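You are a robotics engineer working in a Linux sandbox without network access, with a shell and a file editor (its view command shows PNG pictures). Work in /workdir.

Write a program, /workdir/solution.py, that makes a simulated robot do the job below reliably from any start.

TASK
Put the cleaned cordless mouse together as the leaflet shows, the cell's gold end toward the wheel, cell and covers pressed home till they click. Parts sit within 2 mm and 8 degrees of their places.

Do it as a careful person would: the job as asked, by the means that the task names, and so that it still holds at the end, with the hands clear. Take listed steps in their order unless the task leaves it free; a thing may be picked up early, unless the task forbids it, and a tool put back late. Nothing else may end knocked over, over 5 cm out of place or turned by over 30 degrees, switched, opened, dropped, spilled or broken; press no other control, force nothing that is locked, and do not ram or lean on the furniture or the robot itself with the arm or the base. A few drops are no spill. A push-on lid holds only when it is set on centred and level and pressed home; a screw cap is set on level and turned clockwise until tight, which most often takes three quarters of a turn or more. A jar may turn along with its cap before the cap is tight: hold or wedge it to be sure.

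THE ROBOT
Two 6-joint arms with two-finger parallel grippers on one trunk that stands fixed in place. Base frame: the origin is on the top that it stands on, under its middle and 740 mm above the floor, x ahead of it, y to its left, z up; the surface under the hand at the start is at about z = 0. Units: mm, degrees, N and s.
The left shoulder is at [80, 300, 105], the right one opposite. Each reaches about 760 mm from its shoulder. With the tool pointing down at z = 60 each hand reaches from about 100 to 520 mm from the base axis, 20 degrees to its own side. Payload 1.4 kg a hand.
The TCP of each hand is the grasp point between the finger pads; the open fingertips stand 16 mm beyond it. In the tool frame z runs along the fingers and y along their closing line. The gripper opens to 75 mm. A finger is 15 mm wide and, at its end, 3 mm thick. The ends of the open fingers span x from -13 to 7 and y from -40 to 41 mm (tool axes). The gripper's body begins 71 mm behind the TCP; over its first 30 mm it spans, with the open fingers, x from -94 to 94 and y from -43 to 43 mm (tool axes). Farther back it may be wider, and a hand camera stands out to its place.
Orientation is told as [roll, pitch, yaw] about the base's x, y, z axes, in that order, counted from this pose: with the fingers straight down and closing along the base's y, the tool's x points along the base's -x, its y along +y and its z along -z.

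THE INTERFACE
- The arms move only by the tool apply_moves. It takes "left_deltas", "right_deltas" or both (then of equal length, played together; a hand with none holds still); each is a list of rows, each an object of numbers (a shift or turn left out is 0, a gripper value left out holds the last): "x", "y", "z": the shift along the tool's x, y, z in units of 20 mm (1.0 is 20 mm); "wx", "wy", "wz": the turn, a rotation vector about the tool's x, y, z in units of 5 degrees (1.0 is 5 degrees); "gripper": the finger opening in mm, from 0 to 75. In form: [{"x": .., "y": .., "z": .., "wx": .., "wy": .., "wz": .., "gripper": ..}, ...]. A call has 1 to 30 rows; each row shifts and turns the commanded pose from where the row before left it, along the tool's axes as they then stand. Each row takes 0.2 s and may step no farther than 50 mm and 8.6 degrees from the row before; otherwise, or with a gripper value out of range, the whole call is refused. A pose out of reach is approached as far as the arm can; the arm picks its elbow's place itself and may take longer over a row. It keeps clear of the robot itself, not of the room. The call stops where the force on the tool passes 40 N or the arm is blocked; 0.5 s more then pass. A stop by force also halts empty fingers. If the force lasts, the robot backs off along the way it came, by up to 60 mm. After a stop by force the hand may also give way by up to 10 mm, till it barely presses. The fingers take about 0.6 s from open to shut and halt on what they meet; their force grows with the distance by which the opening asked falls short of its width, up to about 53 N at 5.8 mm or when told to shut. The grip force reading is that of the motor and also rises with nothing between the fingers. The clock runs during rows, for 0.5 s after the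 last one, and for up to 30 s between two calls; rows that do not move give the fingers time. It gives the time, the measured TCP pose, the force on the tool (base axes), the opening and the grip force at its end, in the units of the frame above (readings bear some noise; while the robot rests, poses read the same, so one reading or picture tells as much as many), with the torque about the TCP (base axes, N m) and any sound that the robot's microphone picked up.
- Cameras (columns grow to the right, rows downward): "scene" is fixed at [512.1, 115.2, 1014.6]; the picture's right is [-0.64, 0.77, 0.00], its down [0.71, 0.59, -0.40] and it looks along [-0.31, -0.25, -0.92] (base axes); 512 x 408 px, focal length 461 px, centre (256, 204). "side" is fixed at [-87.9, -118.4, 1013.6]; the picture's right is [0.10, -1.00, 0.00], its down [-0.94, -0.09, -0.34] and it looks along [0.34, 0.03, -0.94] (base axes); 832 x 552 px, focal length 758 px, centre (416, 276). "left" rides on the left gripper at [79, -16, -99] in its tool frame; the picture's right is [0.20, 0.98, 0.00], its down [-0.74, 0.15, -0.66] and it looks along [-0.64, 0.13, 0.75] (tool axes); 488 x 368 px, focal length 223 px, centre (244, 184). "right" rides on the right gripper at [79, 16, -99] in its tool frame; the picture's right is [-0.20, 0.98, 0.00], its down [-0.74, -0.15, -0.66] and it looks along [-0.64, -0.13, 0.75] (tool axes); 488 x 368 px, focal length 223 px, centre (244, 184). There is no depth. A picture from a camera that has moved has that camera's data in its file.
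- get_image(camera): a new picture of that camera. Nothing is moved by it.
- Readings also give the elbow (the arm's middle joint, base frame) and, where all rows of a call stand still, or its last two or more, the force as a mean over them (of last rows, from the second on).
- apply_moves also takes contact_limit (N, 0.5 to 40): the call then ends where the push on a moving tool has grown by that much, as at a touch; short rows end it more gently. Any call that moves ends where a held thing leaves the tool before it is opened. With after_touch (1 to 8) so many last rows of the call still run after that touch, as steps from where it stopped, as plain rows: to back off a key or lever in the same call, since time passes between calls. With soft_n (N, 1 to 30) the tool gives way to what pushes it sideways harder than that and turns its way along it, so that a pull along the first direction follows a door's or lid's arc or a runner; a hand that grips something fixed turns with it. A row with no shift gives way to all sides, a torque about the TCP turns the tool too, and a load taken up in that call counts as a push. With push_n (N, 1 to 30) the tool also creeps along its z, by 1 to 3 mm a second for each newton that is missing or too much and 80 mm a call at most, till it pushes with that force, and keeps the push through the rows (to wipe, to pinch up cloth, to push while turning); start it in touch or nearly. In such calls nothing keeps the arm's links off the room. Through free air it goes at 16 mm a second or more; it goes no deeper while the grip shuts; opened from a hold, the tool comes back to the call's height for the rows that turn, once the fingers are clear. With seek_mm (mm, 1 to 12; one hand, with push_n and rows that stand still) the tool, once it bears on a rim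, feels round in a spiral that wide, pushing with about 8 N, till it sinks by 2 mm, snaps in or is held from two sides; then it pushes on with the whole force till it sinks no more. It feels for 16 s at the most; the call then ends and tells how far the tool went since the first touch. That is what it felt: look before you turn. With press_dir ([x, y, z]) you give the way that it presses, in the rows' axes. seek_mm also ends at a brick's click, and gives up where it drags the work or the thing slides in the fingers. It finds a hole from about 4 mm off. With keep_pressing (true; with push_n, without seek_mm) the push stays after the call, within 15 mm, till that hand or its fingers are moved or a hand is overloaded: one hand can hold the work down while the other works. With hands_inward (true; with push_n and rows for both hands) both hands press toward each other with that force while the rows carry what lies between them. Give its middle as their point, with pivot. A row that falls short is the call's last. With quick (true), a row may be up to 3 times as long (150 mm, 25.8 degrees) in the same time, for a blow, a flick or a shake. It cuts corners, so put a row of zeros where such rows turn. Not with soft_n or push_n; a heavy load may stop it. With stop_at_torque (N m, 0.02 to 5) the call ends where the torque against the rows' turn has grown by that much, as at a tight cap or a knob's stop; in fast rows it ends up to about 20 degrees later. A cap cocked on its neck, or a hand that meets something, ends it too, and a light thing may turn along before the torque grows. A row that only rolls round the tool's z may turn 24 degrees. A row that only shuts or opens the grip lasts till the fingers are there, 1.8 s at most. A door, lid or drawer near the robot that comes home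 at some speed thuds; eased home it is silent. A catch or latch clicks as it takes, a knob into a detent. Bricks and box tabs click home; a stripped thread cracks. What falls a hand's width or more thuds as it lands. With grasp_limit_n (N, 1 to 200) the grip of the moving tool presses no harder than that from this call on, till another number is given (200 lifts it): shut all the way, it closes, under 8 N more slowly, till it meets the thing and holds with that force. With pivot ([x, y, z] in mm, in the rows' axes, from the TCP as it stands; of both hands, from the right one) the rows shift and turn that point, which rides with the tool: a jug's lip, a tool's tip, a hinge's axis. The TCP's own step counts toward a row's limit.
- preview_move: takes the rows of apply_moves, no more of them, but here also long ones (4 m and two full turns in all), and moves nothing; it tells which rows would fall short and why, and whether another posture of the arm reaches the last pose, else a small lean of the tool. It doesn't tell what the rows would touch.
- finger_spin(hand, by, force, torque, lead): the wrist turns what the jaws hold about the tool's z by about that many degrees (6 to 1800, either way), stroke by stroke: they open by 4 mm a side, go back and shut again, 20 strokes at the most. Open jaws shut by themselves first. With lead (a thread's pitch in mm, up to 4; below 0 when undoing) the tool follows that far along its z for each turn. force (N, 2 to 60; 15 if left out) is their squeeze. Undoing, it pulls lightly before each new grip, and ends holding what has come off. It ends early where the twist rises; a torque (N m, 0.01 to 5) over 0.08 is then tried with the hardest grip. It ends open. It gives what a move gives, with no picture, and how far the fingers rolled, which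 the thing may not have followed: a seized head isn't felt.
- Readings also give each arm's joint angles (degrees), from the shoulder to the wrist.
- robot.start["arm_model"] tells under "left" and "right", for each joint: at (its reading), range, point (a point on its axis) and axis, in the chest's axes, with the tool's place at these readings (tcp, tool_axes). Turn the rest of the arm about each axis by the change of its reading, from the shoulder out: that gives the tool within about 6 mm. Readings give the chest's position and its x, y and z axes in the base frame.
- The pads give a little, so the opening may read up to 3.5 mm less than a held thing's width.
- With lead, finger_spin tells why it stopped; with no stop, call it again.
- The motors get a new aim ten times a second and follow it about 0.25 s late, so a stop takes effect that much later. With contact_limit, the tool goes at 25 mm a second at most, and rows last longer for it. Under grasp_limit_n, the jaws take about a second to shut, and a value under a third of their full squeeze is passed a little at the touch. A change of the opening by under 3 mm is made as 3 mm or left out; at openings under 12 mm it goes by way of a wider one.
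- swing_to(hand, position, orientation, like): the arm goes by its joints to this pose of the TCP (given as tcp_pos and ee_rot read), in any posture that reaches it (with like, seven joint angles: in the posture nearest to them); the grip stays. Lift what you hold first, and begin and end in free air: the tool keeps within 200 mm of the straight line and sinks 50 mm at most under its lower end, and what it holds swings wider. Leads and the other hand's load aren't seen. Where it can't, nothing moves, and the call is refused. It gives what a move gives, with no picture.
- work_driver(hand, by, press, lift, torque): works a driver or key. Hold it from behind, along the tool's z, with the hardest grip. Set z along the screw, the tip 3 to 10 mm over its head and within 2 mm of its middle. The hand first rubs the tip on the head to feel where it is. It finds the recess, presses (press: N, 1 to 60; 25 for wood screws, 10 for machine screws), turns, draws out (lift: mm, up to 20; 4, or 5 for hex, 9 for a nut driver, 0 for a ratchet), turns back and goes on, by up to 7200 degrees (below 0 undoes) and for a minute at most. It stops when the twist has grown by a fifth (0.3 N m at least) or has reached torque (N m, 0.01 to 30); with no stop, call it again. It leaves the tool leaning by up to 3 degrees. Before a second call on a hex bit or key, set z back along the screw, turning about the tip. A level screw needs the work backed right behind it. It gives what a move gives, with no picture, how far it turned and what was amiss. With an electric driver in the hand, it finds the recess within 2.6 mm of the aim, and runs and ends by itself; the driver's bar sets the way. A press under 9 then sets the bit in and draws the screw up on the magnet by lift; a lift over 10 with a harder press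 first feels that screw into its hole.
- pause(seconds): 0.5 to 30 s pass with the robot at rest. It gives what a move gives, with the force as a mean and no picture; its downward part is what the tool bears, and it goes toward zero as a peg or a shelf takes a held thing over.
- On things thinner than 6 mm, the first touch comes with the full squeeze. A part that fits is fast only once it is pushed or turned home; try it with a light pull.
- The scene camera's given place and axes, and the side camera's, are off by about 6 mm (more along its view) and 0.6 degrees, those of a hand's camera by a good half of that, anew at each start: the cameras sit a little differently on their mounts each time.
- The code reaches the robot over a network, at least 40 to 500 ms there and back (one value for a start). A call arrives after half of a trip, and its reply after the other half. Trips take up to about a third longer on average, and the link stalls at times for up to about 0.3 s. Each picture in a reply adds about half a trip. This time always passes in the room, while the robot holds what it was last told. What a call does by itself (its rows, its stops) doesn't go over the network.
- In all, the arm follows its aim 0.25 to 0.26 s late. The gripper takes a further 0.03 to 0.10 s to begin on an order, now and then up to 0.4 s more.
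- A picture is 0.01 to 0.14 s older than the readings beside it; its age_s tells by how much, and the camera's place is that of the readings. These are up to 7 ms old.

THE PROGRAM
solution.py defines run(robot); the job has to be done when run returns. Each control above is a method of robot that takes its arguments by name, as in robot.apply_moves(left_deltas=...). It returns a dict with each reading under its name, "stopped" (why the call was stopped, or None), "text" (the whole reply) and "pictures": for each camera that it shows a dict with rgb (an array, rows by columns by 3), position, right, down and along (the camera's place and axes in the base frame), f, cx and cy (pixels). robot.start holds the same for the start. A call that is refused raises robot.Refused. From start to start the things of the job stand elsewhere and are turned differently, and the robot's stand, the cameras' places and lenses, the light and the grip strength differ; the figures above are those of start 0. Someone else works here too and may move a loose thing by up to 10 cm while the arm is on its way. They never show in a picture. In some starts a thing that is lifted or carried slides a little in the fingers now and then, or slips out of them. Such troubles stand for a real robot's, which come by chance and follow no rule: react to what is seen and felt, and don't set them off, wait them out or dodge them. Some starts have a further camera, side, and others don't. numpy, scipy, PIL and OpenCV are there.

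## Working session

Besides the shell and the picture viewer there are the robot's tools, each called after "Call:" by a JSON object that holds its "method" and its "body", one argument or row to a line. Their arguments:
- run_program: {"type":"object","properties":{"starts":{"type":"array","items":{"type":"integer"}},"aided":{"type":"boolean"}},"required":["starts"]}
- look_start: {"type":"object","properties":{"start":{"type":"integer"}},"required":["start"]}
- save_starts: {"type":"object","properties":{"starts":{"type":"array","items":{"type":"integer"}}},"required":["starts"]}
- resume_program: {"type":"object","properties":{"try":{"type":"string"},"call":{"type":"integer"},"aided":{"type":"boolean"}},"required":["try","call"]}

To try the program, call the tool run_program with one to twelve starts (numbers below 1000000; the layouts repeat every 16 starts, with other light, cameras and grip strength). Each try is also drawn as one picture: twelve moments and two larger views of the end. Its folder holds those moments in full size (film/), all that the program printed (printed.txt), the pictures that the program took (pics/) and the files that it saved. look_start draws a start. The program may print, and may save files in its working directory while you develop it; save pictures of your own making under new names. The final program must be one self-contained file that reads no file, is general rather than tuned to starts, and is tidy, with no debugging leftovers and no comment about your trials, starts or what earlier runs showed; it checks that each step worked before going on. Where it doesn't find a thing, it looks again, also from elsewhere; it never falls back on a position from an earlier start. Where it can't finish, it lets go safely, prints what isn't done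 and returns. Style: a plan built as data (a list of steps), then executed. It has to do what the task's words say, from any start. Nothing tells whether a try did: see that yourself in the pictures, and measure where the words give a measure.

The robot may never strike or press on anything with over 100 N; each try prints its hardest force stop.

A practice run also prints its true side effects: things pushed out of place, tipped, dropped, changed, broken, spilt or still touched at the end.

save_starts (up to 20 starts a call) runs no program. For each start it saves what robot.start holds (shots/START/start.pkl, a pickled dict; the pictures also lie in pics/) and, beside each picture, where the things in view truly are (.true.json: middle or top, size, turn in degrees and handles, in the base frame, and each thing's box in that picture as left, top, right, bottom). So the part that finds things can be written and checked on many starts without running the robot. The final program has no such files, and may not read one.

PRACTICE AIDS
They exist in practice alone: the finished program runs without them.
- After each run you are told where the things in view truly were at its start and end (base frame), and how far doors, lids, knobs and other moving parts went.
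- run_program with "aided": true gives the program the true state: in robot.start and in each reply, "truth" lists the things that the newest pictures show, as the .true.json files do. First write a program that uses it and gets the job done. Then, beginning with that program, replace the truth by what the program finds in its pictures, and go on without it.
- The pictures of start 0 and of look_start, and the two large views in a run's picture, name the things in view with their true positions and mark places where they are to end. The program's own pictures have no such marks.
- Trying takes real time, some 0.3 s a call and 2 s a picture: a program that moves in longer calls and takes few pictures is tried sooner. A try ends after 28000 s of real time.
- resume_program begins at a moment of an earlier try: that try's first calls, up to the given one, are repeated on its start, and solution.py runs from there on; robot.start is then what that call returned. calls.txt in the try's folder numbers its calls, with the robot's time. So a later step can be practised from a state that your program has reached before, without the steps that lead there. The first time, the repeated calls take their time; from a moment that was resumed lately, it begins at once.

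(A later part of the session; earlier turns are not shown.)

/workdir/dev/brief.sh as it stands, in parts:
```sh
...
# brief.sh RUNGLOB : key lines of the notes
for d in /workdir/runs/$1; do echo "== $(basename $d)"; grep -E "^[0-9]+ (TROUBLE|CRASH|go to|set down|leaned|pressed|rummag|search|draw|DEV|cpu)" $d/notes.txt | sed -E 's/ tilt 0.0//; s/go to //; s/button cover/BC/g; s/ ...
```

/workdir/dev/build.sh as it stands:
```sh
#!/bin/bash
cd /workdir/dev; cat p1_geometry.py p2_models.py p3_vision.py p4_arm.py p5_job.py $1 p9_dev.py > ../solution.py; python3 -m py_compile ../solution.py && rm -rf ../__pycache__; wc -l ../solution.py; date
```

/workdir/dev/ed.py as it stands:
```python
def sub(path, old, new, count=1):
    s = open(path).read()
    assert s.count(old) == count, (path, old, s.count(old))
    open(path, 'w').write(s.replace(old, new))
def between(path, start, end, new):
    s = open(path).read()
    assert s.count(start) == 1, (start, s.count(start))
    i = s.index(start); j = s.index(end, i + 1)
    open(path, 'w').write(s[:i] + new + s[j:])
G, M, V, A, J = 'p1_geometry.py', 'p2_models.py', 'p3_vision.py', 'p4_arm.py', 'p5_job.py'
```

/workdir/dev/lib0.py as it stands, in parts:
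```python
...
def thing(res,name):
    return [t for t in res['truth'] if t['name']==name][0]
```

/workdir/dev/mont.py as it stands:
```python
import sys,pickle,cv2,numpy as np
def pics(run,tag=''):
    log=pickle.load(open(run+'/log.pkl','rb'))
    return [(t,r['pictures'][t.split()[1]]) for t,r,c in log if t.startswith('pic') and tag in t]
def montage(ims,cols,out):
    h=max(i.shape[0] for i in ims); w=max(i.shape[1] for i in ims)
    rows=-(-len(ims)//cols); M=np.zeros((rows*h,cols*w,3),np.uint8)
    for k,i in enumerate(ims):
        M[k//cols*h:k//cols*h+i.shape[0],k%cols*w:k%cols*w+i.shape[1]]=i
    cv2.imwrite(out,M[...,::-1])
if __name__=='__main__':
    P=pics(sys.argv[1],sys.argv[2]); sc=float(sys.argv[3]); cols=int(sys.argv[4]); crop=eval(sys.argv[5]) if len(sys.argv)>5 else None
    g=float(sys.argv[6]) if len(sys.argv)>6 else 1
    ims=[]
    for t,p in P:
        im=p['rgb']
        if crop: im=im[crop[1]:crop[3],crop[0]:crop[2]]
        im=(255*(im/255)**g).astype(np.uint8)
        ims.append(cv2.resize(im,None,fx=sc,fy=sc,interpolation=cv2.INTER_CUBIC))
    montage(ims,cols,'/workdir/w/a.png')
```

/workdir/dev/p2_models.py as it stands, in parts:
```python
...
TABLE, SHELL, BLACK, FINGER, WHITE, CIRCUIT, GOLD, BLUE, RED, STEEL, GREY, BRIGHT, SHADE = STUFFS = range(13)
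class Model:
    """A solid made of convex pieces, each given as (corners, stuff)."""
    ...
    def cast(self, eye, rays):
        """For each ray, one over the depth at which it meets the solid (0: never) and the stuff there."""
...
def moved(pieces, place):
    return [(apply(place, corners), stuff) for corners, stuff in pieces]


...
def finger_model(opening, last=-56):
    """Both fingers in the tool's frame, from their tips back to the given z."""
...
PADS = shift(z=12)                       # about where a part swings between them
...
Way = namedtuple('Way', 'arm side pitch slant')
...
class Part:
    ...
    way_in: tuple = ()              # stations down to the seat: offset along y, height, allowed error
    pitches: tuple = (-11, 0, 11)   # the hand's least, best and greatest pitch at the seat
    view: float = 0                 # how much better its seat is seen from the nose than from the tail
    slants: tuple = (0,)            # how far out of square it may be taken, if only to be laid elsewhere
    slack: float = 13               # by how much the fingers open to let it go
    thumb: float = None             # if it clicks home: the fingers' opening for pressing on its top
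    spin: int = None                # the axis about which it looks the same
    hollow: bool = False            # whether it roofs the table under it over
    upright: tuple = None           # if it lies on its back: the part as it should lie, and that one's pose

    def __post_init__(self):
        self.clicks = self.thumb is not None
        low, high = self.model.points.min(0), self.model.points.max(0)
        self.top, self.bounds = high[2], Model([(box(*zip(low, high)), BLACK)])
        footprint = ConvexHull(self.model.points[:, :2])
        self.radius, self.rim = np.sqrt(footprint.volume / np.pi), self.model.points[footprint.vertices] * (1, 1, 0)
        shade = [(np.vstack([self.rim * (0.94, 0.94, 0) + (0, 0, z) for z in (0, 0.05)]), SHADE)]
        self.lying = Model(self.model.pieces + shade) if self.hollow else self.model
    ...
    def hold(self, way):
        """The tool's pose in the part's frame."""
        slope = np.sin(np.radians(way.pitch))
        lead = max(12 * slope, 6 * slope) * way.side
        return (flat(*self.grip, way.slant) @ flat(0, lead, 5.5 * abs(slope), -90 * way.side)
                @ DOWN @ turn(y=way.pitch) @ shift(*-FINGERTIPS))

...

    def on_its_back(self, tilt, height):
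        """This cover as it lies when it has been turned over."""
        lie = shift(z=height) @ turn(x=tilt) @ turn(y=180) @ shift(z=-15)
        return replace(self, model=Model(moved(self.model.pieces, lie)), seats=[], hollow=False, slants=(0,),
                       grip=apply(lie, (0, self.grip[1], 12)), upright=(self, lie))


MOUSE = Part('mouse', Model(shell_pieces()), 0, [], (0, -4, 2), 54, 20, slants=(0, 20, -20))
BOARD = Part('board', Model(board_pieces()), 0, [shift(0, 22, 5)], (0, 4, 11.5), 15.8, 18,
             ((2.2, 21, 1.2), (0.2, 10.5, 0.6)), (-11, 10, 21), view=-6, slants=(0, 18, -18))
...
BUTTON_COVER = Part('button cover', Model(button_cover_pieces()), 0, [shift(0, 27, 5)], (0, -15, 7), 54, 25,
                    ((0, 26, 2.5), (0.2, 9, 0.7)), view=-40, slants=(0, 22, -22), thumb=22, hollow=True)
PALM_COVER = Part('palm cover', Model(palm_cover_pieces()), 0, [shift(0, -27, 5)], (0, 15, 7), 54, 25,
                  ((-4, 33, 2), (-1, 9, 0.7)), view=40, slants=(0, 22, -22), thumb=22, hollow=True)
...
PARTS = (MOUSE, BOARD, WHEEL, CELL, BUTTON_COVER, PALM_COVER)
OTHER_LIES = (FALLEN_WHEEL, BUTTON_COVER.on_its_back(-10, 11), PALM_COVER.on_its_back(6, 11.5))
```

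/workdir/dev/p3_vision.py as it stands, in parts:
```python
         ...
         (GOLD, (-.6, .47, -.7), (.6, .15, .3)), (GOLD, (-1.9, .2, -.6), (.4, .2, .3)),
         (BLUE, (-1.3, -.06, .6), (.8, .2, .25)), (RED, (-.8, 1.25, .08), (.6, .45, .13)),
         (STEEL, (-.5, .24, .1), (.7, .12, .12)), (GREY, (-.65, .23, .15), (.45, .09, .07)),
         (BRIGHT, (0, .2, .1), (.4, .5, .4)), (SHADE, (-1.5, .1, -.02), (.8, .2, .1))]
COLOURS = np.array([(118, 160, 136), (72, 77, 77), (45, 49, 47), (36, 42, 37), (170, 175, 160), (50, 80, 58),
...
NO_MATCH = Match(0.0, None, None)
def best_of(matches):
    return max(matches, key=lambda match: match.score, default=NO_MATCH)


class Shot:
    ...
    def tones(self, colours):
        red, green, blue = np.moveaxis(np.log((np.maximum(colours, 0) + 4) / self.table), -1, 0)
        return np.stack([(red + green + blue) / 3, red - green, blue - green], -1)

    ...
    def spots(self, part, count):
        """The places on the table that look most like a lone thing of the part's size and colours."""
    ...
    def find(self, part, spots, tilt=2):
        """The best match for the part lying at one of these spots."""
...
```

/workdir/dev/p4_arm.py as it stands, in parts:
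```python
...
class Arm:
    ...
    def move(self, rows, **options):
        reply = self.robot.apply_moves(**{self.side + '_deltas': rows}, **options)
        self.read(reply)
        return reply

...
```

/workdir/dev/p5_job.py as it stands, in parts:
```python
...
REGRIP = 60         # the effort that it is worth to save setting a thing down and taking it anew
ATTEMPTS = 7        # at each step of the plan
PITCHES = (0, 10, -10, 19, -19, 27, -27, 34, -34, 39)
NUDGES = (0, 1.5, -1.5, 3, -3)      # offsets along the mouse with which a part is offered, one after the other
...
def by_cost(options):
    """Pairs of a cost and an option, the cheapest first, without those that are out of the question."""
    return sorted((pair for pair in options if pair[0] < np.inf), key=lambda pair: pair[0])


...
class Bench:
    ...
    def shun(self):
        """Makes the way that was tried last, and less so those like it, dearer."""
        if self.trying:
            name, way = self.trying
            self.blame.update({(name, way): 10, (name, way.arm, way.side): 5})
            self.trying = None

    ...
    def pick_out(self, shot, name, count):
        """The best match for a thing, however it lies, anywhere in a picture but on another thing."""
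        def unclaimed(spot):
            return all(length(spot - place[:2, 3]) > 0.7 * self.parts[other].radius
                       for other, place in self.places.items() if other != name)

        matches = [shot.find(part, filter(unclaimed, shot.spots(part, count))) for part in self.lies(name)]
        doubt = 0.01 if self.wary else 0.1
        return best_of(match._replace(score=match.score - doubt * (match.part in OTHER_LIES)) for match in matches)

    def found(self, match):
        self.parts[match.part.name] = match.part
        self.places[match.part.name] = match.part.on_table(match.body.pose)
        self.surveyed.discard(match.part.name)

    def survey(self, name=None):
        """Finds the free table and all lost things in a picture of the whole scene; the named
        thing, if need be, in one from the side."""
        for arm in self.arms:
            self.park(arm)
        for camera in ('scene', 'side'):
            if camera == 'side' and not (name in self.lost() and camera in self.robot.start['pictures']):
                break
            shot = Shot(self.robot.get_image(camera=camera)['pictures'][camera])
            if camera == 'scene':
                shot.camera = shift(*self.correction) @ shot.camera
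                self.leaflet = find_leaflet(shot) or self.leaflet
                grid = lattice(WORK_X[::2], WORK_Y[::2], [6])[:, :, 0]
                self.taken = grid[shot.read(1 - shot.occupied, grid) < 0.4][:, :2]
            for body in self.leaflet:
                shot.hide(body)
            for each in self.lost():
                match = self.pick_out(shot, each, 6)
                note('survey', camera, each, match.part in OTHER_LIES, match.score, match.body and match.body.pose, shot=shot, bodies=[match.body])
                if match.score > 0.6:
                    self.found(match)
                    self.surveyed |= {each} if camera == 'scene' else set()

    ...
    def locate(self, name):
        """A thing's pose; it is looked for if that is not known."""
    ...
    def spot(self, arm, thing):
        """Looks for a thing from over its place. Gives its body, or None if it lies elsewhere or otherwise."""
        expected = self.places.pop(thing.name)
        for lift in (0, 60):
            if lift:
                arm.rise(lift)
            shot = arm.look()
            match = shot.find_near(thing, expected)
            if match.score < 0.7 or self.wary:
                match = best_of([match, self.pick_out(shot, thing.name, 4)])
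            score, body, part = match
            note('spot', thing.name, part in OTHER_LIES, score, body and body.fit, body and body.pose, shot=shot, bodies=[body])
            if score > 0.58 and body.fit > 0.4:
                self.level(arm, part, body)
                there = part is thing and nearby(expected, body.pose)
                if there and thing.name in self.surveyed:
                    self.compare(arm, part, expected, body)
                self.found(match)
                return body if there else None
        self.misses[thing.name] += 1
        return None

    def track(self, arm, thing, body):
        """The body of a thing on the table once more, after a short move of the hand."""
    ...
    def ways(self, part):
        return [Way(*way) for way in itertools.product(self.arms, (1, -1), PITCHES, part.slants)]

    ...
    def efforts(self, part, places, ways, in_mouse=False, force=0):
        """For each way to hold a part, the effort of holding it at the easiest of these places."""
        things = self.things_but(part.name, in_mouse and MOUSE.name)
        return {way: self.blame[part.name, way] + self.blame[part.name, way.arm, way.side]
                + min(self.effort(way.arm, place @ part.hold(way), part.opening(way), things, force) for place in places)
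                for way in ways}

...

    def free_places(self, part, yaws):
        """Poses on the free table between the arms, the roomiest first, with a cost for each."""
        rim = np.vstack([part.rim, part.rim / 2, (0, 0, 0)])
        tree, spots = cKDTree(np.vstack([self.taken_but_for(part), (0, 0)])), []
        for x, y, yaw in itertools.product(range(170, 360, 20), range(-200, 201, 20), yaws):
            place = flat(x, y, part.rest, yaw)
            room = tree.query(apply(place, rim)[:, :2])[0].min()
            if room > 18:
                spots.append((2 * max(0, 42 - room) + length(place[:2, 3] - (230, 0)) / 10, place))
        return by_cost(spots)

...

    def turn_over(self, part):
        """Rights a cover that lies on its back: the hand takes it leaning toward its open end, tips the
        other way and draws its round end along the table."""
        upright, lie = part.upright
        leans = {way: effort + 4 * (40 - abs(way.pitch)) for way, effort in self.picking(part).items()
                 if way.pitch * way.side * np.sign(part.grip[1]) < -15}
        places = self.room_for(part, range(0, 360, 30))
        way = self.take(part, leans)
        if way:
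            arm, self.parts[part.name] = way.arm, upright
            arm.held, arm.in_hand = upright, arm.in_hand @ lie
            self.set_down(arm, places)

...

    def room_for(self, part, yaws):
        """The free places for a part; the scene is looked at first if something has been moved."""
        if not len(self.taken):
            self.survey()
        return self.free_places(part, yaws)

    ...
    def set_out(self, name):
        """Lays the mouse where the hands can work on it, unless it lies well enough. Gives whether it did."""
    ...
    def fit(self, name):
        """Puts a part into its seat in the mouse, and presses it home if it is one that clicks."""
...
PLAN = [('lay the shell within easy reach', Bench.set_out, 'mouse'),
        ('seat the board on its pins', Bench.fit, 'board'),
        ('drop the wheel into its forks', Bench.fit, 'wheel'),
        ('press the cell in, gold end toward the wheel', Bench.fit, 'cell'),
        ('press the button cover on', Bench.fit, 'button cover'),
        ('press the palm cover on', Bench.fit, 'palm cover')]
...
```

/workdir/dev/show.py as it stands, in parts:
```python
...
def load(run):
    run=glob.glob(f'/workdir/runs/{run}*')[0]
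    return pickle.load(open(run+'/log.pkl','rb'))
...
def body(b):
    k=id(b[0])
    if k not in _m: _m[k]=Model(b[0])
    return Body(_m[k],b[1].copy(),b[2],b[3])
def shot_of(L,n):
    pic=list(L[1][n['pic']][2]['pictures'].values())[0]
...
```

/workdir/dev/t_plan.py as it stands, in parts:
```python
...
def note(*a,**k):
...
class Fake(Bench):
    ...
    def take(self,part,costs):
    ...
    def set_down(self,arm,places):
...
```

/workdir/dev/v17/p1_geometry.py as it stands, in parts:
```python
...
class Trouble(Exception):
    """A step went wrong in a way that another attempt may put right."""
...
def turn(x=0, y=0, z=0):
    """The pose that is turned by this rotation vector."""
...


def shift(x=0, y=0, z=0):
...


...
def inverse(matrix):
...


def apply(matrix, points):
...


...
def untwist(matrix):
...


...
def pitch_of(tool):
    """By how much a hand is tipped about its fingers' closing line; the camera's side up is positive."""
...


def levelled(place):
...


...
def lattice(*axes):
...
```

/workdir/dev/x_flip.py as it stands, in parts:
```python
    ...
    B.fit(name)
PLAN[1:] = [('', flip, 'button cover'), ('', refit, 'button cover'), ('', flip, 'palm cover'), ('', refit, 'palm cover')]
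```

```bash
cd /workdir/dev; for s in 3 4; do echo == $s; grep -vE " (near|track|mount|station|watch) " ../runs/019_start$s/notes.txt | cut -c1-140 | sed -n '7,34p' | sed 's/button cover/BC/'; done
```

```text
== 3
5 set out 171.55 ((49.02 <270.0 0.0 0.0 yaw -120.0 tilt 0.0>) (53.40 <270.0 20.0 0.0 yaw 45.0 tilt 0.0>))
9 go to mouse left -1 0 0 0.49
10 spot mouse False 0.86 0.88 <276.3 67.6 0.8 yaw 179.5 tilt 1.1>
16 gripped 52.80 [1.0 -0.0 1.1]
18 feel 0.80 0.79 [0.0 0.6 1.0 0.2 0.2 0.2]
21 feel 0.78 0.84 [-0.2 -0.2 2.4 -0.2 4.7 0.3]
21 set down mouse <270.0 0.0 0.0 yaw -120.0 tilt 0.0> [0.0 0.0 0.0] 0.20
28 go to BC left -1 -34 0 58.50
29 spot BC False 0.80 0.82 <359.6 -107.4 3.1 yaw -162.3 tilt 1.0>
42 gripped 52.80 [0.4 1.6 1.6]
44 feel 0.81 0.86 [0.7 -0.2 0.4 0.3 -0.6 -1.2]
48 feel 0.88 0.92 [-0.1 -0.2 -0.0 0.0 0.1 0.0]
48 set down BC <210.0 100.0 0.0 yaw 150.0 tilt 0.0> [-21.4 -37.0 28.5] 40.00
53 DEV flipped BC
56 survey scene BC True 0.82 <218.7 110.3 -1.4 yaw 152.5 tilt 1.3>
59 go to BC left 1 39 0 17.95
60 spot BC True 0.88 0.95 <214.8 109.6 -0.9 yaw 153.6 tilt 0.9>
66 gripped 52.80 [-0.8 1.1 1.0]
68 feel 0.88 0.94 [-0.7 0.5 1.6 -0.1 0.2 1.9]
73 TROUBLE the left arm was stopped (stopped in row 7 (left hand): the held thing left the tool; the commanded pose is now the measured one)
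76 survey scene BC True 0.84 <229.3 109.7 -2.2 yaw 156.4 tilt 1.1>
79 go to BC left 1 39 0 32.95
80 spot BC True 0.88 0.94 <226.4 107.8 -0.8 yaw 156.6 tilt 0.4>
86 gripped 52.80 [-0.6 1.2 0.8]
88 feel 0.88 0.92 [-0.1 0.1 1.1 -0.6 -0.2 0.9]
92 feel 0.56 0.31 [-0.2 -3.4 -1.1 -1.4 0.4 0.6]
92 set down BC <270.0 100.0 0.0 yaw -120.0 tilt 0.0> [39.9 -23.0 30.7] -40.00
97 bring BC 0.81 0.00
== 4
5 set out 173.69 ((164.53 <210.0 -20.0 0.0 yaw -45.0 tilt 0.0>) (164.78 <210.0 0.0 0.0 yaw -90.0 tilt 0.0>))
9 go to BC left 1 39 0 54.65
10 spot BC False 0.86 0.91 <330.9 -63.8 -4.2 yaw 148.6 tilt 1.3>
20 gripped 53.00 [-0.9 -0.9 0.3]
22 feel 0.81 0.84 [0.1 -1.7 0.2 0.2 1.1 -0.6]
27 TROUBLE the left arm was stopped (stopped in row 8 (left hand): the held thing left the tool; the commanded pose is now the measured one)
31 survey scene BC True 0.90 <339.7 -52.7 -3.3 yaw -32.6 tilt 0.4>
32 survey scene BC True 0.89 <339.8 -52.8 -3.7 yaw -32.4 tilt 0.3>
36 go to BC right -1 -34 0 58.45
37 spot BC True 0.86 0.89 <351.3 -42.1 8.2 yaw -33.7 tilt 4.2>
45 gripped 52.40 [4.0 0.6 0.8]
47 feel 0.79 0.78 [-0.2 -1.3 -0.4 -0.1 0.1 0.1]
51 feel 0.80 0.80 [0.1 0.2 0.0 -0.0 -0.1 -0.1]
51 set down BC <330.0 -40.0 0.0 yaw 30.0 tilt 0.0> [-27.1 46.9 36.1] 32.00
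57 TROUBLE the right arm was stopped (stopped in row 2 (right hand): the held thing left the tool; the commanded pose is now the measured on
61 survey scene BC True 0.79 <364.3 28.5 0.8 yaw 109.9 tilt 1.8>
61 TROUBLE no hand reaches the BC
61 TROUBLE no hand reaches the BC
61 TROUBLE no hand reaches the BC
61 TROUBLE no hand reaches the BC
61 TROUBLE no hand reaches the BC
61 TROUBLE no hand reaches the BC
61 cpu 67.96
```

```bash
cd /workdir/dev; for s in 2 17; do echo == $s; grep -E "^[0-9]+ (TROUBLE|go to|set down|DEV|spot [bp]|leaned|feel)" ../runs/019_start$s/notes.txt | sed -E 's/button cover/BC/; s/palm cover/PC/; s/ tilt 0.0//; s/(feel [0-9.]+).*/\1/' | cut -c1-110 | head -64 | tr '\n' '|'; echo; done
```

```text
== 2
9 go to mouse right -1 0 0 0.00|18 feel 0.82|21 feel 0.76|21 set down mouse <230.0 -60.0 0.0 yaw -60.0> [0.0 0.0 0.0] 0.18|28 go to BC right 1 39 0 22.73|29 spot BC False 0.93 0.98 <318.5 -265.5 2.6 yaw -168.8 tilt 0.9>|37 feel 0.90|41 feel 0.83|41 set down BC <170.0 100.0 0.0 yaw -90.0> [33.2 0.0 22.1] -40.00|46 DEV flipped BC|54 go to BC right -1 -34 0 69.12|55 spot BC True 0.89 0.89 <154.3 100.8 0.0 yaw -92.2 tilt 4.1>|66 feel 0.81|70 feel 0.78|70 set down BC <310.0 -120.0 0.0 yaw 0.0> [0.0 53.2 35.5] 40.00|79 go to BC right -1 0 0 0.00|80 spot BC False 0.85 0.91 <316.1 -136.2 -1.2 yaw 12.7 tilt 4.2>|89 feel 0.83|93 feel 0.85|107 leaned 9 True|113 go to PC right -1 34 0 54.05|114 spot PC False 0.76 0.76 <172.9 -339.6 7.0 yaw -120.7 tilt 2.1>|122 feel 0.80|126 feel 0.79|126 set down PC <330.0 -100.0 0.0 yaw 180.0> [0.0 32.2 21.5] -40.00|131 DEV flipped PC|138 go to PC right -1 39 0 18.20|139 spot PC True 0.84 0.84 <329.4 -123.5 -0.0 yaw -179.3 tilt 2.8>|147 feel 0.82|151 feel 0.60|151 set down PC <170.0 100.0 0.0 yaw 90.0> [47.1 0.0 31.4] -40.00|162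 go to PC left 1 0 0 6.04|163 spot PC True 0.75 0.75 <229.5 114.2 1.6 yaw -59.2 tilt 4.8>|168 go to PC left -1 39 0 34.74|169 spot PC True 0.57 0.24 <221.0 117.3 4.9 yaw -57.1 tilt 0.6>|171 spot PC True 0.58 0.27 <219.5 116.6 5.1 yaw -58.3 tilt 2.4>|177 go to PC left 1 0 0 19.47|178 spot PC True 0.75 0.84 <224.7 115.8 2.7 yaw -59.0 tilt 1.3>|184 go to PC left -1 39 0 33.43|185 spot PC True 0.60 0.32 <219.4 117.1 2.9 yaw -56.5 tilt 1.8>|187 spot PC True 0.58 0.26 <218.3 113.7 6.8 yaw -56.7 tilt 1.8>|189 go to mouse left -1 19 0 6.51|199 go to PC left -1 39 0 38.64|200 spot PC True 0.61 0.33 <218.9 116.7 0.8 yaw -58.2 tilt 0.2>|202 spot PC True 0.57 0.24 <218.3 114.4 6.2 yaw -57.1 tilt 1.8>|202 TROUBLE there is no grip in which the PC can be fitted|204 go to mouse left -1 19 0 6.51|214 go to PC left -1 39 0 53.06|215 spot PC True 0.60 0.31 <219.1 116.6 1.2 yaw -57.8 tilt 1.7>|217 spot PC False 0.59 0.24 <218.5 115.1 20.2 yaw -58.5 tilt 0.4>|226 go to PC left -1 39 0 50.68|227 spot PC True 0.59 0.29 <218.9 116.8 0.5 yaw -57.8 tilt 2.2>|229 spot PC True 0.57 0.23 <218.6 113.3 7.9 yaw -55.7 tilt 1.7>|238 go to PC left -1 39 0 49.60|239 spot PC True 0.59 0.30 <220.4 116.8 6.0 yaw -59.4 tilt 3.1>|241 spot PC True 0.57 0.23 <217.3 115.1 3.2 yaw -56.6 tilt 2.3>|247 go to PC left 1 0 0 19.47|248 spot PC True 0.76 0.87 <223.0 115.5 3.2 yaw -58.9 tilt 0.1>|254 go to PC left -1 39 0 48.44|255 spot PC True 0.59 0.27 <219.5 115.7 4.6 yaw -58.1 tilt 0.7>|257 spot PC True 0.56 0.20 <218.3 113.9 7.2 yaw -57.4 tilt 0.9>|263 go to PC left 1 0 0 19.19|264 spot PC True 0.76 0.86 <223.0 115.4 3.5 yaw -59.0 tilt 0.3>|264 TROUBLE there is no grip in which the PC can be fitted|
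== 17
8 go to mouse left -1 0 -20 23.59|17 feel 0.70|21 feel 0.80|21 set down mouse <310.0 40.0 0.0 yaw -120.0> [0.0 0.0 0.0] 0.26|32 go to BC right 1 39 0 22.73|33 spot BC False 0.86 0.93 <375.0 -53.7 0.8 yaw 5.9 tilt 1.3>|41 feel 0.82|45 feel 0.84|45 set down BC <190.0 0.0 0.0 yaw 60.0> [-29.6 17.1 22.8] -40.00|50 DEV flipped BC|58 go to BC right 1 39 0 46.37|59 spot BC True 0.85 0.93 <201.4 -11.8 -0.4 yaw 55.9 tilt 1.6>|67 feel 0.84|71 feel 0.79|71 set down BC <190.0 0.0 0.0 yaw 60.0> [-40.8 23.6 31.4] -40.00|79 go to BC right -1 0 0 1.56|80 spot BC True 0.72 0.79 <122.4 24.1 2.3 yaw -101.2 tilt 5.4>|87 go to BC right -1 -34 0 98.00|88 spot BC True 0.89 0.90 <129.1 21.0 1.1 yaw -101.3 tilt 0.7>|101 feel 0.80|105 feel 0.87|105 set down BC <170.0 -60.0 0.0 yaw 60.0> [-47.0 27.1 36.2] 40.00|114 go to BC right -1 0 0 1.48|115 spot BC False 0.80 0.90 <171.6 -65.8 -0.9 yaw 54.4 tilt 3.7>|123 feel 0.80|128 feel 0.89|147 leaned 9 True|153 go to PC right -1 39 0 22.73|154 spot PC False 0.87 0.94 <158.1 -103.4 0.2 yaw -116.6 tilt 4.6>|159 go to PC right -1 39 0 22.73|160 spot PC False 0.86 0.94 <161.3 -107.7 0.4 yaw -118.0 tilt 1.1>|170 feel 0.80|174 feel 0.73|174 set down PC <190.0 0.0 0.0 yaw 150.0> [22.7 39.3 30.3] -40.00|179 DEV flipped PC|187 go to PC right 1 -34 0 58.45|188 spot PC True 0.80 0.96 <192.1 -0.4 3.8 yaw 149.2 tilt 3.6>|196 feel 0.74|200 feel 0.84|200 set down PC <190.0 -60.0 0.0 yaw -150.0> [-23.9 41.3 31.8] 40.00|209 go to PC right 1 0 0 12.37|210 spot PC True 0.71 0.70 <174.7 7.6 3.4 yaw -3.0 tilt 5.3>|218 go to PC left 1 -34 0 58.45|219 spot PC True 0.80 0.91 <164.1 -3.6 6.4 yaw -5.2 tilt 3.9>|230 feel 0.78|234 feel 0.87|234 set down PC <170.0 40.0 0.0 yaw -30.0> [-27.6 -47.7 36.8] 40.00|245 go to PC right -1 0 0 43.97|246 spot PC True 0.74 0.92 <129.8 -13.2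 5.1 yaw 130.7 tilt 1.1>|253 go to PC right 1 -34 0 85.48|254 spot PC True 0.78 0.81 <130.5 -11.8 3.1 yaw 140.9 tilt 3.8>|264 feel 0.78|268 feel 0.81|268 set down PC <170.0 -20.0 0.0 yaw -150.0> [-27.1 47.0 36.2] 40.00|277 go to PC right 1 0 0 8.94|278 spot PC True 0.75 0.76 <130.4 41.7 0.9 yaw 30.2 tilt 5.0>|278 TROUBLE there is no grip in which the PC can be fitted|286 go to PC left 1 -34 0 70.63|287 spot PC True 0.83 0.91 <114.3 28.0 5.6 yaw 28.9 tilt 3.5>|295 feel 0.78|299 feel 0.87|299 set down PC <170.0 40.0 0.0 yaw -30.0> [-25.0 -43.3 33.3] 40.00|309 go to PC right -1 0 0 43.69|310 spot PC False 0.80 0.98 <131.3 -9.3 15.1 yaw 147.2 tilt 0.1>|
```

```bash
cd /workdir/dev; export OMP_NUM_THREADS=1; python3 show.py 019_start2 55,139,163,169,171,217 110 300 6 raw
```

```text
(no output)
```

View /workdir/w/a.png

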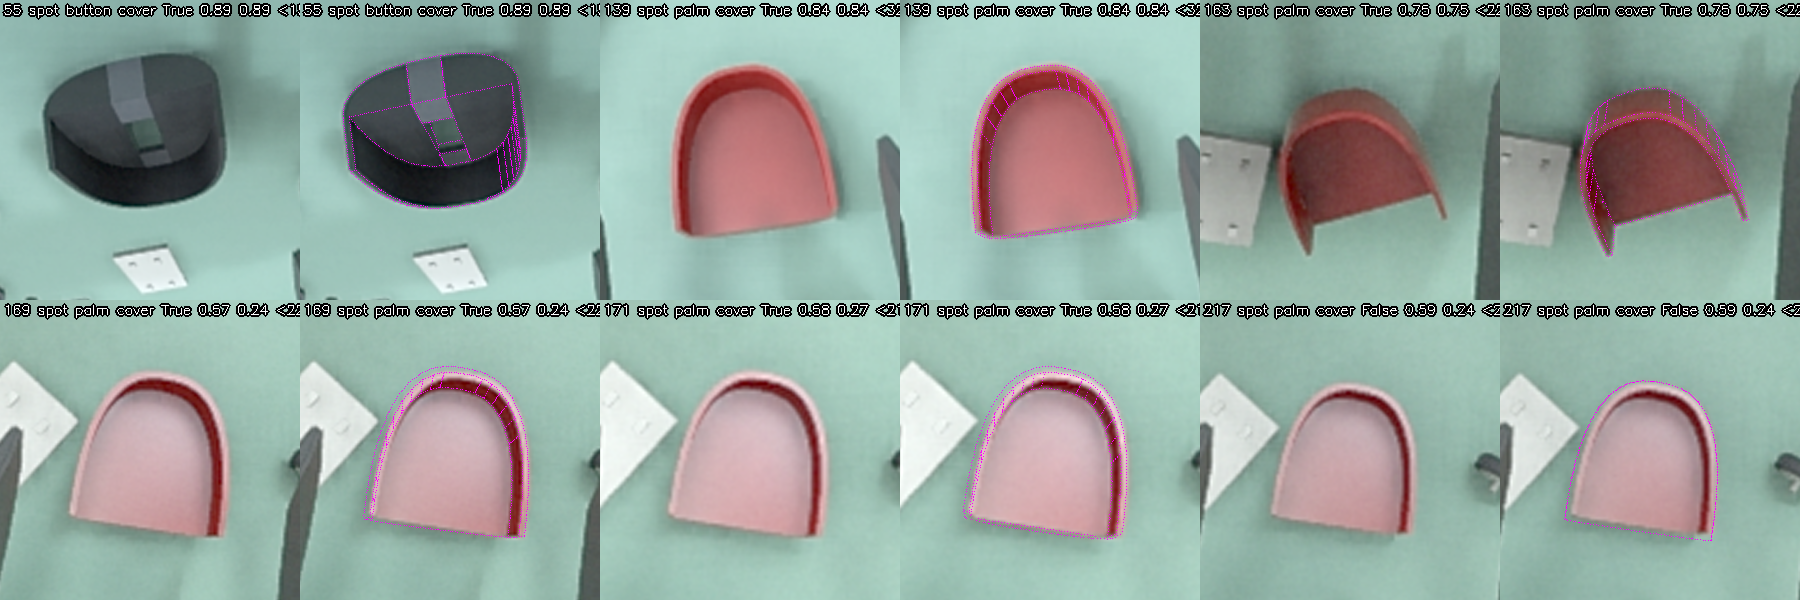

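```bash
cd /workdir/dev; export OMP_NUM_THREADS=1; cat > t_tone.py <<'EOF'
from dv import *
from show import *
for run,calls in (('019_start2',(139,169,171,217)),('017_start120',(287,557))):
  L=load(run)
  for n in L[2]:
    if n['call'] in calls and n['kind']=='spot':
        s=shot_of(L,n); b=body(n['bodies'][0]); px=lattice(range(488),range(368)).reshape(-1,2)
        st=s.cast([b],px)[1].reshape(368,488); m=cv2.erode((st==RED).astype(np.uint8),np.ones((5,5)))>0
        t=s.tones(s.rgb[m]); t=t[t[:,1]<0.8]
        print(n['call'],len(t)/m.sum(),np.percentile(t,[5,50,95],axis=0).T.ravel())
EOF
python3 t_tone.py
for s in 2 3 4 17; do python3 - <<EOF
from dv import *
from show import *
L=load('019_start$s'); out=[]
for n in L[2]:
    if n['kind']=='spot' and ' True ' in n['text'] and n['bodies']:
        p=n['bodies'][0][1]; fit=float(n['text'].split()[6])
        if fit>0.7: out.append(n['text'].split()[2][0]+'%.1f/%.0f'%(untwist(inverse(levelled(p))@p)[3],p[2,3]))
print(out)
EOF
done
```

```text
139 0.0014806040864672786 [-0.48 -0.41 -0.35  0.77  0.79  0.79  0.06  0.06  0.07]
169 0.8463810930576071 [-0.44 -0.07  0.06  0.5   0.6   0.74  0.12  0.16  0.18]
171 0.882907133243607 [-0.35 -0.08  0.02  0.51  0.59  0.73  0.13  0.16  0.18]
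217 0.885558583106267 [-0.39 -0.11 -0.    0.52  0.6   0.74  0.12  0.15  0.18]
287 0.7339494966166034 [-0.43 -0.19  0.05 -0.01  0.57  0.78 -0.04  0.14  0.16]
557 0.0014204545454545455 [-0.41 -0.36 -0.27  0.78  0.8   0.8   0.13  0.13  0.15]
['b-3.8/0', 'p2.6/-0', 'p3.6/2', 'p1.3/3', 'p0.1/3', 'p0.0/3', 'p-0.4/3', 'p0.9/3', 'p0.3/3', 'p-0.3/4', 'p0.0/3', 'p0.0/3']
['b-0.6/-1', 'b0.4/-1', 'b-1.9/-5', 'b2.8/9', 'b-1.8/-3', 'b1.6/-1']
['b-0.8/8']
['b-1.5/-0', 'b-5.3/2', 'b-0.7/1', 'p3.0/4', 'p3.7/6', 'p0.9/5', 'p3.6/3', 'p1.5/1', 'p2.3/6', 'p5.6/2', 'p-0.5/5', 'p-0.6/7', 'p0.4/3', 'p-0.4/5', 'p-0.1/5', 'p0.0/4', 'p-0.3/5', 'p0.2/4']
```

```bash
cd /workdir/dev; python3 - <<'EOF'
from ed import *
sub(M, "    upright: tuple = None           # if it lies on its back: the part as it should lie, and that one's pose\n",
       "    onward: tuple = None            # if it has to be turned over: its next lie, and that one's pose\n")
between(M, "    def on_its_back(", "\nMOUSE = Part", '''    def upsets(self, tilt, height):
        """This cover standing on its open end, and lying on its back, from which it is righted by way of that."""
        end, lies, onward, before = np.sign(self.grip[1]), [], self, np.eye(4)
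        for angle, middle, (along, up) in ((90, 26.9, (17, 13)), (180 + tilt, height, (13, 11))):
            lie = shift(z=middle) @ turn(x=-angle * end) @ shift(z=-15)
            onward = replace(self, model=Model(moved(self.model.pieces, lie)), seats=[], slants=(0,), hollow=False,
                             grip=apply(lie, (0, along * end, up)), onward=(onward, lie @ inverse(before)))
            lies, before = lies + [onward], lie
        return lies

''')
sub(M, "BUTTON_COVER.on_its_back(-10, 11), PALM_COVER.on_its_back(6, 11.5))", "*BUTTON_COVER.upsets(12, 10.5), *PALM_COVER.upsets(8, 12))")
sub(V, '''(RED, (-.8, 1.25, .08), (.6, .45, .13)),
''', '''(RED, (-.8, 1.25, .08), (.6, .45, .13)),
         (RED, (-.12, .62, .15), (.22, .11, .06)),
''')
sub(J, "34, -34, 39)", "34, -34, 40, -40)")
between(J, "        matches = [shot.find(part, filter(unclaimed", "\n    def found(", '''        best, doubt = NO_MATCH, 0.01 if self.wary else 0.06
        for part in self.lies(name):
            if self.wary or best.score < 0.76:
                match = shot.find(part, filter(unclaimed, shot.spots(part, count)))
                best = best_of([best, match._replace(score=match.score - doubt * (part in OTHER_LIES))])
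        return best
''')
sub(J, '''        self.misses[thing.name] += 1
''', '''        self.misses[thing.name] += 1
        if self.misses[thing.name] > 1:
            self.shun()
''')
sub(J, '''    def free_places(self''', '''    def turning(self, part):
        """For each way to hold an upset part, the effort of laying it down so in its next lie."""
        pitches = {way: abs(pitch_of(inverse(part.onward[1]) @ part.hold(way))) for way in self.ways(part)}
        return {way: 6 * (pitch - min(pitches.values())) for way, pitch in pitches.items() if pitch < 76}

    def free_places(self''')
between(J, "    def turn_over(self, part):", "    def room_for(", '''    def turn_over(self, arm):
        """Puts the upset part that a hand holds down in its next lie."""
        part, lie = arm.held.onward
        arm.held, arm.in_hand, self.parts[part.name] = part, arm.in_hand @ lie, part
        self.set_down(arm, self.room_for(part, range(0, 360, 30)))

    def bring(self, name):
        """Takes a part with a grip in which it can be fitted, laying it otherwise first if need be."""
        for _ in range(9):
            self.locate(name)
            part = self.parts[name]
            placing = self.turning(part) if part.onward else self.placing(part, self.locate(MOUSE.name))
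            picking, best = self.picking(part), min(placing, key=placing.get)
            costs = {way: picking[way] + placing[way] + 2 * way.arm.parked for way in placing}
            worth = REGRIP * (2 if part.onward else 1) + self.blame[name, best.arm, best.side]
            note('bring', name, min(costs.values()), placing[best])
            if placing[best] > 1.5 * REGRIP and name not in self.inside and self.set_out(MOUSE.name):
                continue
            if min(costs.values()) > placing[best] + worth:
                self.move(part, by_cost((cost + 2 * min(self.efforts(part, [place], [best])[best], REGRIP), place)
                                        for cost, place in self.room_for(part, range(0, 360, 30))[:240]))
                continue
            way = self.take(part, costs)
            if way and part.onward:
                self.turn_over(way.arm)
            elif way:
                return way
        raise Trouble(f'there is no grip in which the {name} can be fitted')

''')
sub(J, "note('spot', thing.name, part in OTHER_LIES,", "note('spot', thing.name, part and int(part.top),")
sub(J, "note('survey', camera, each, match.part in OTHER_LIES,", "note('survey', camera, each, match.part and int(match.part.top),")
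EOF
cat > x_flip.py <<'EOF'
def flip(B, name):
    B.locate(name); part = B.parts[name]
    end, back = [p for p in OTHER_LIES if p.name == name]
    if part is not end.onward[0]: return
    lie = inverse(back.onward[1] @ end.onward[1])
    for _ in range(3):
        way = B.take(part, {w: e + 4 * (40 - abs(w.pitch)) for w, e in B.picking(part).items() if w.pitch * w.side * np.sign(part.grip[1]) < -15})
        if way:
            way.arm.held = replace(part, onward=(back, lie)); B.turn_over(way.arm); break
    note('DEV flipped', name)
def refit(B, name):
    if not B.wary: B.wary = True; B.places.pop(name, None)
    B.fit(name)
PLAN[1:] = [('', flip, 'button cover'), ('', refit, 'button cover'), ('', flip, 'palm cover'), ('', refit, 'palm cover')]
EOF
./build.sh x_flip.py; export OMP_NUM_THREADS=1; python3 - <<'EOF'
from dv import *
for p in OTHER_LIES[1:]:
    print(p.name, p.model.points.min(0), p.model.points.max(0), p.grip, untwist(p.onward[1]))
    for side in (1,-1):
        for pitch in (40,-40):
            g=inverse(p.onward[1])@p.hold(Way(None,side,pitch,0))
            if abs(pitch_of(g))<76:
                rest=pitch_of(g)-np.clip(pitch_of(g),-40,40); e=g@PADS@turn(y=-rest)@inverse(PADS)
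                print('  ',side,pitch,round(pitch_of(g)), 'pads',(e@PADS)[:3,3],'lowest tip', apply(e,finger_model(54).points)[:,2].min().round(1), 'pick tip', apply(p.hold(Way(None,side,pitch,0)),finger_model(54).points)[:,2].min().round(1))
EOF
```

```text
1858 ../solution.py
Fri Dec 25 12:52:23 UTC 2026
button cover [-27.   -14.28   0.  ] [27. 15. 54.] [0.  2.  9.9] [ 0.  15.  26.9 90.   0.   0. ]
   1 40 -50 pads [  0.   -11.81   7.98] lowest tip 2.1 pick tip 10.3
   -1 -40 50 pads [ -0.   -10.52  10.31] lowest tip 5.5 pick tip 10.5
button cover [-27.   -29.63   2.02] [27.   29.28 30.77] [ 0.   11.88 17.12] [  0.    26.31  16.09 102.     0.     0.  ]
   1 40 -62 pads [0.   8.03 7.91] lowest tip 2.0 pick tip 17.5
   -1 -40 62 pads [-0.    9.77  9.92] lowest tip 5.1 pick tip 17.7
palm cover [-27. -15.  -0.] [27.  14.1 54. ] [ 0.  -2.   9.9] [  0.  -15.   26.9 -90.   -0.   -0. ]
   1 -40 50 pads [-0.   10.52 10.31] lowest tip 5.5 pick tip 10.5
   -1 40 -50 pads [ 0.   11.81  7.98] lowest tip 2.1 pick tip 10.3
palm cover [-27.  -28.6  -1.3] [27.   28.92 30.6 ] [  0.   -12.32  17.77] [  0.   -26.64  15.74 -98.    -0.    -0.  ]
   1 -40 58 pads [ -0.   -10.04  10.33] lowest tip 5.5 pick tip 18.4
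   -1 40 -58 pads [ 0.   -8.44  8.21] lowest tip 2.3 pick tip 18.2
```

```bash
cd /workdir/dev; sed -i 's/BUTTON_COVER.upsets(12, 10.5)/BUTTON_COVER.upsets(12, 9)/' p2_models.py; ./build.sh x_flip.py; cat > flow.sh <<'EOF'
#!/bin/bash
# flow.sh RUNGLOB [max]: compact story of a run
for d in /workdir/runs/$1; do echo "== $(basename $d)"; grep -E "^[0-9]+ (TROUBLE|CRASH|go to|set down|DEV|spot|leaned|pressed|rummaged|search|draw)" $d/notes.txt | sed -E 's/button cover/BC/; s/palm cover/PC/; s/ tilt [0-9.]+//; s/go to //; s/ right / R /; s/ left / L /; s/spot [a-zA-Z]+ ([0-9]+) 0\.([0-9]+) [0-9.]+/see\1 \2/; s/\.[0-9]+//g; s/TROUBLE/!!/; s/leaned //; s/ True/+/; s/ False/-/; s/ yaw//; s/ \[0 0 0\]//; s/the [a-z]+ arm was stopped \(stopped in row [0-9]+ \([a-z]+ hand\): //; s/; the commanded.*//' | cut -c1-110 | head -${2:-70} | tr '\n' '|'; echo; done
EOF
chmod +x flow.sh
```

```text
1858 ../solution.py
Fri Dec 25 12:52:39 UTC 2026
```

Call:
{"method": "run_program", "body": {
  "starts": [2,3,4,17]
}}

```text
start 2: the program ran to its end; ended at 752 s after 298 calls; force stops 0; side effects: none; picture: runs/020_start2/film.png
truly, at the start (base frame, mm): mouse bottom shell middle [354.0, -154.0, 10.0], turned -46.0 degrees; mouse board middle [162.0, 19.0, 8.0], turned -104.0 degrees; mouse wheel middle [189.0, 176.0, 12.0], turned 12.0 degrees; penlight cell middle [49.0, -79.0, 7.0], turned 7.0 degrees; button cover middle [314.0, -258.0, 14.0], turned -168.0 degrees; palm cover middle [171.0, -345.0, 15.0], turned -121.0 degrees; leaflet middle [567.0, -209.0, 133.0], turned -91.0 degrees; scorched cell middle [279.0, 485.0, 13.0], turned -90.0 degrees; spare cell rest middle [278.0, 485.0, 3.0], turned -90.0 degrees; cell rest middle [268.0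, 80.0, 3.0], turned -90.0 degrees; wheel holder middle [318.0, 5.0, 5.0], turned -90.0 degrees; pack cover middle [278.0, 700.0, 20.0], turned -90.0 degrees; battery pack shell middle [278.0, 700.0, 16.0], turned -90.0 degrees; leaflet middle [587.0, 700.0, 133.0], turned -90.0 degrees
truly, at the end (base frame, mm): mouse bottom shell middle [225.0, -52.0, 10.0], turned -60.0 degrees; mouse board middle [162.0, 19.0, 8.0], turned -104.0 degrees; mouse wheel middle [189.0, 176.0, 12.0], turned 12.0 degrees; penlight cell middle [49.0, -79.0, 7.0], turned 7.0 degrees; button cover middle [248.0, -39.0, 20.0], turned -59.0 degrees; palm cover middle [201.0, -66.0, 20.0], turned -60.0 degrees; scorched cell middle [279.0, 485.0, 13.0], turned -90.0 degrees; spare cell rest middle [278.0, 485.0, 3.0], turned -90.0 degrees; pack cover middle [278.0, 700.0, 20.0], turned -90.0 degrees; battery pack shell middle [278.0, 700.0, 16.0], turned -90.0 degrees

start 3: the program ran to its end; ended at 884 s after 366 calls; force stops 1, the hardest at 40 N; side effects: none; picture: runs/020_start3/film.png
truly, at the start (base frame, mm): mouse bottom shell middle [278.0, 72.0, 10.0], turned -178.0 degrees; mouse board middle [208.0, -94.0, 8.0], turned 15.0 degrees; mouse wheel middle [166.0, 41.0, 12.0], turned 65.0 degrees; penlight cell middle [383.0, 21.0, 7.0], turned -104.0 degrees; button cover middle [357.0, -104.0, 14.0], turned -161.0 degrees; palm cover middle [285.0, -233.0, 15.0], turned 48.0 degrees; wheel holder middle [318.0, 205.0, 5.0], turned -90.0 degrees; cell rest middle [268.0, 280.0, 3.0], turned -90.0 degrees; leaflet middle [596.0, 17.0, 133.0], turned -96.0 degrees; scorched cell middle [279.0, 685.0, 13.0], turned -90.0 degrees; spare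 cell rest middle [278.0, 685.0, 3.0], turned -90.0 degrees
truly, at the end (base frame, mm): mouse bottom shell middle [271.0, 4.0, 10.0], turned -118.0 degrees; mouse board middle [208.0, -94.0, 8.0], turned 15.0 degrees; mouse wheel middle [166.0, 41.0, 12.0], turned 65.0 degrees; penlight cell middle [383.0, 21.0, 7.0], turned -104.0 degrees; button cover middle [295.0, -9.0, 20.0], turned -117.0 degrees; palm cover middle [247.0, 16.0, 20.0], turned -118.0 degrees; scorched cell middle [279.0, 685.0, 13.0], turned -90.0 degrees; spare cell rest middle [278.0, 685.0, 3.0], turned -90.0 degrees; cell rest middle [268.0, 280.0, 3.0], turned -90.0 degrees; wheel holder middle [319.0, 205.0, 5.0], turned -90.0 degrees; pack cover middle [278.0, 900.0, 20.0], turned -90.0 degrees; battery pack shell middle [278.0, 900.0, 16.0], turned -90.0 degrees

start 4: the program ran to its end; ended at 909 s after 320 calls; force stops 0; side effects: none; picture: runs/020_start4/film.png
truly, at the start (base frame, mm): mouse bottom shell middle [232.0, -50.0, 10.0], turned 178.0 degrees; mouse board middle [167.0, 295.0, 8.0], turned 85.0 degrees; mouse wheel middle [191.0, 83.0, 12.0], turned 69.0 degrees; penlight cell middle [321.0, 42.0, 7.0], turned -95.0 degrees; button cover middle [332.0, -63.0, 14.0], turned 149.0 degrees; palm cover middle [280.0, -232.0, 15.0], turned -111.0 degrees; wheel holder middle [318.0, 205.0, 5.0], turned -90.0 degrees; cell rest middle [268.0, 280.0, 3.0], turned -90.0 degrees; leaflet middle [550.0, -4.0, 133.0], turned -98.0 degrees; scorched cell middle [279.0, 685.0, 13.0], turned -90.0 degrees; spare cell rest middle [278.0, 685.0, 3.0], turned -90.0 degrees
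truly, at the end (base frame, mm): mouse bottom shell middle [231.0, -51.0, 10.0], turned 177.0 degrees; mouse board middle [167.0, 295.0, 8.0], turned 85.0 degrees; mouse wheel middle [191.0, 83.0, 12.0], turned 69.0 degrees; penlight cell middle [321.0, 42.0, 7.0], turned -95.0 degrees; button cover middle [230.0, -78.0, 20.0], turned 177.0 degrees; palm cover middle [233.0, -24.0, 20.0], turned 177.0 degrees; scorched cell middle [279.0, 685.0, 13.0], turned -90.0 degrees; spare cell rest middle [278.0, 685.0, 3.0], turned -90.0 degrees; cell rest middle [268.0, 280.0, 3.0], turned -90.0 degrees; pack cover middle [278.0, 900.0, 20.0], turned -90.0 degrees; battery pack shell middle [278.0, 900.0, 16.0], turned -90.0 degrees; wheel holder middle [320.0, 203.0, 5.0], turned -91.0 degrees

start 17: the program ran to its end; ended at 884 s after 329 calls; force stops 0; side effects: none; picture: runs/020_start17/film.png
truly, at the start (base frame, mm): mouse bottom shell middle [414.0, 114.0, 10.0], turned 15.0 degrees; mouse board middle [235.0, 119.0, 8.0], turned -179.0 degrees; mouse wheel middle [265.0, -25.0, 12.0], turned 175.0 degrees; penlight cell middle [231.0, 351.0, 7.0], turned -73.0 degrees; button cover middle [376.0, -58.0, 14.0], turned 5.0 degrees; palm cover middle [173.0, -168.0, 15.0], turned -126.0 degrees; wheel holder middle [318.0, 205.0, 5.0], turned -90.0 degrees; cell rest middle [268.0, 280.0, 3.0], turned -90.0 degrees; leaflet middle [606.0, 52.0, 133.0], turned -94.0 degrees; scorched cell middle [279.0, 685.0, 13.0], turned -90.0 degrees; spare cell rest middle [278.0, 685.0, 3.0], turned -90.0 degrees
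truly, at the end (base frame, mm): mouse bottom shell middle [316.0, 63.0, 10.0], turned -56.0 degrees; mouse board middle [234.0, 119.0, 8.0], turned -179.0 degrees; mouse wheel middle [265.0, -25.0, 12.0], turned 175.0 degrees; penlight cell middle [231.0, 351.0, 7.0], turned -73.0 degrees; button cover middle [338.0, 78.0, 20.0], turned -56.0 degrees; palm cover middle [293.0, 48.0, 20.0], turned -56.0 degrees; scorched cell middle [279.0, 685.0, 13.0], turned -90.0 degrees; spare cell rest middle [278.0, 685.0, 3.0], turned -90.0 degrees; cell rest middle [268.0, 280.0, 3.0], turned -90.0 degrees; wheel holder middle [318.0, 205.0, 5.0], turned -90.0 degrees; pack cover middle [278.0, 900.0, 20.0], turned -90.0 degrees; battery pack shell middle [278.0, 900.0, 16.0], turned -90.0 degrees
```

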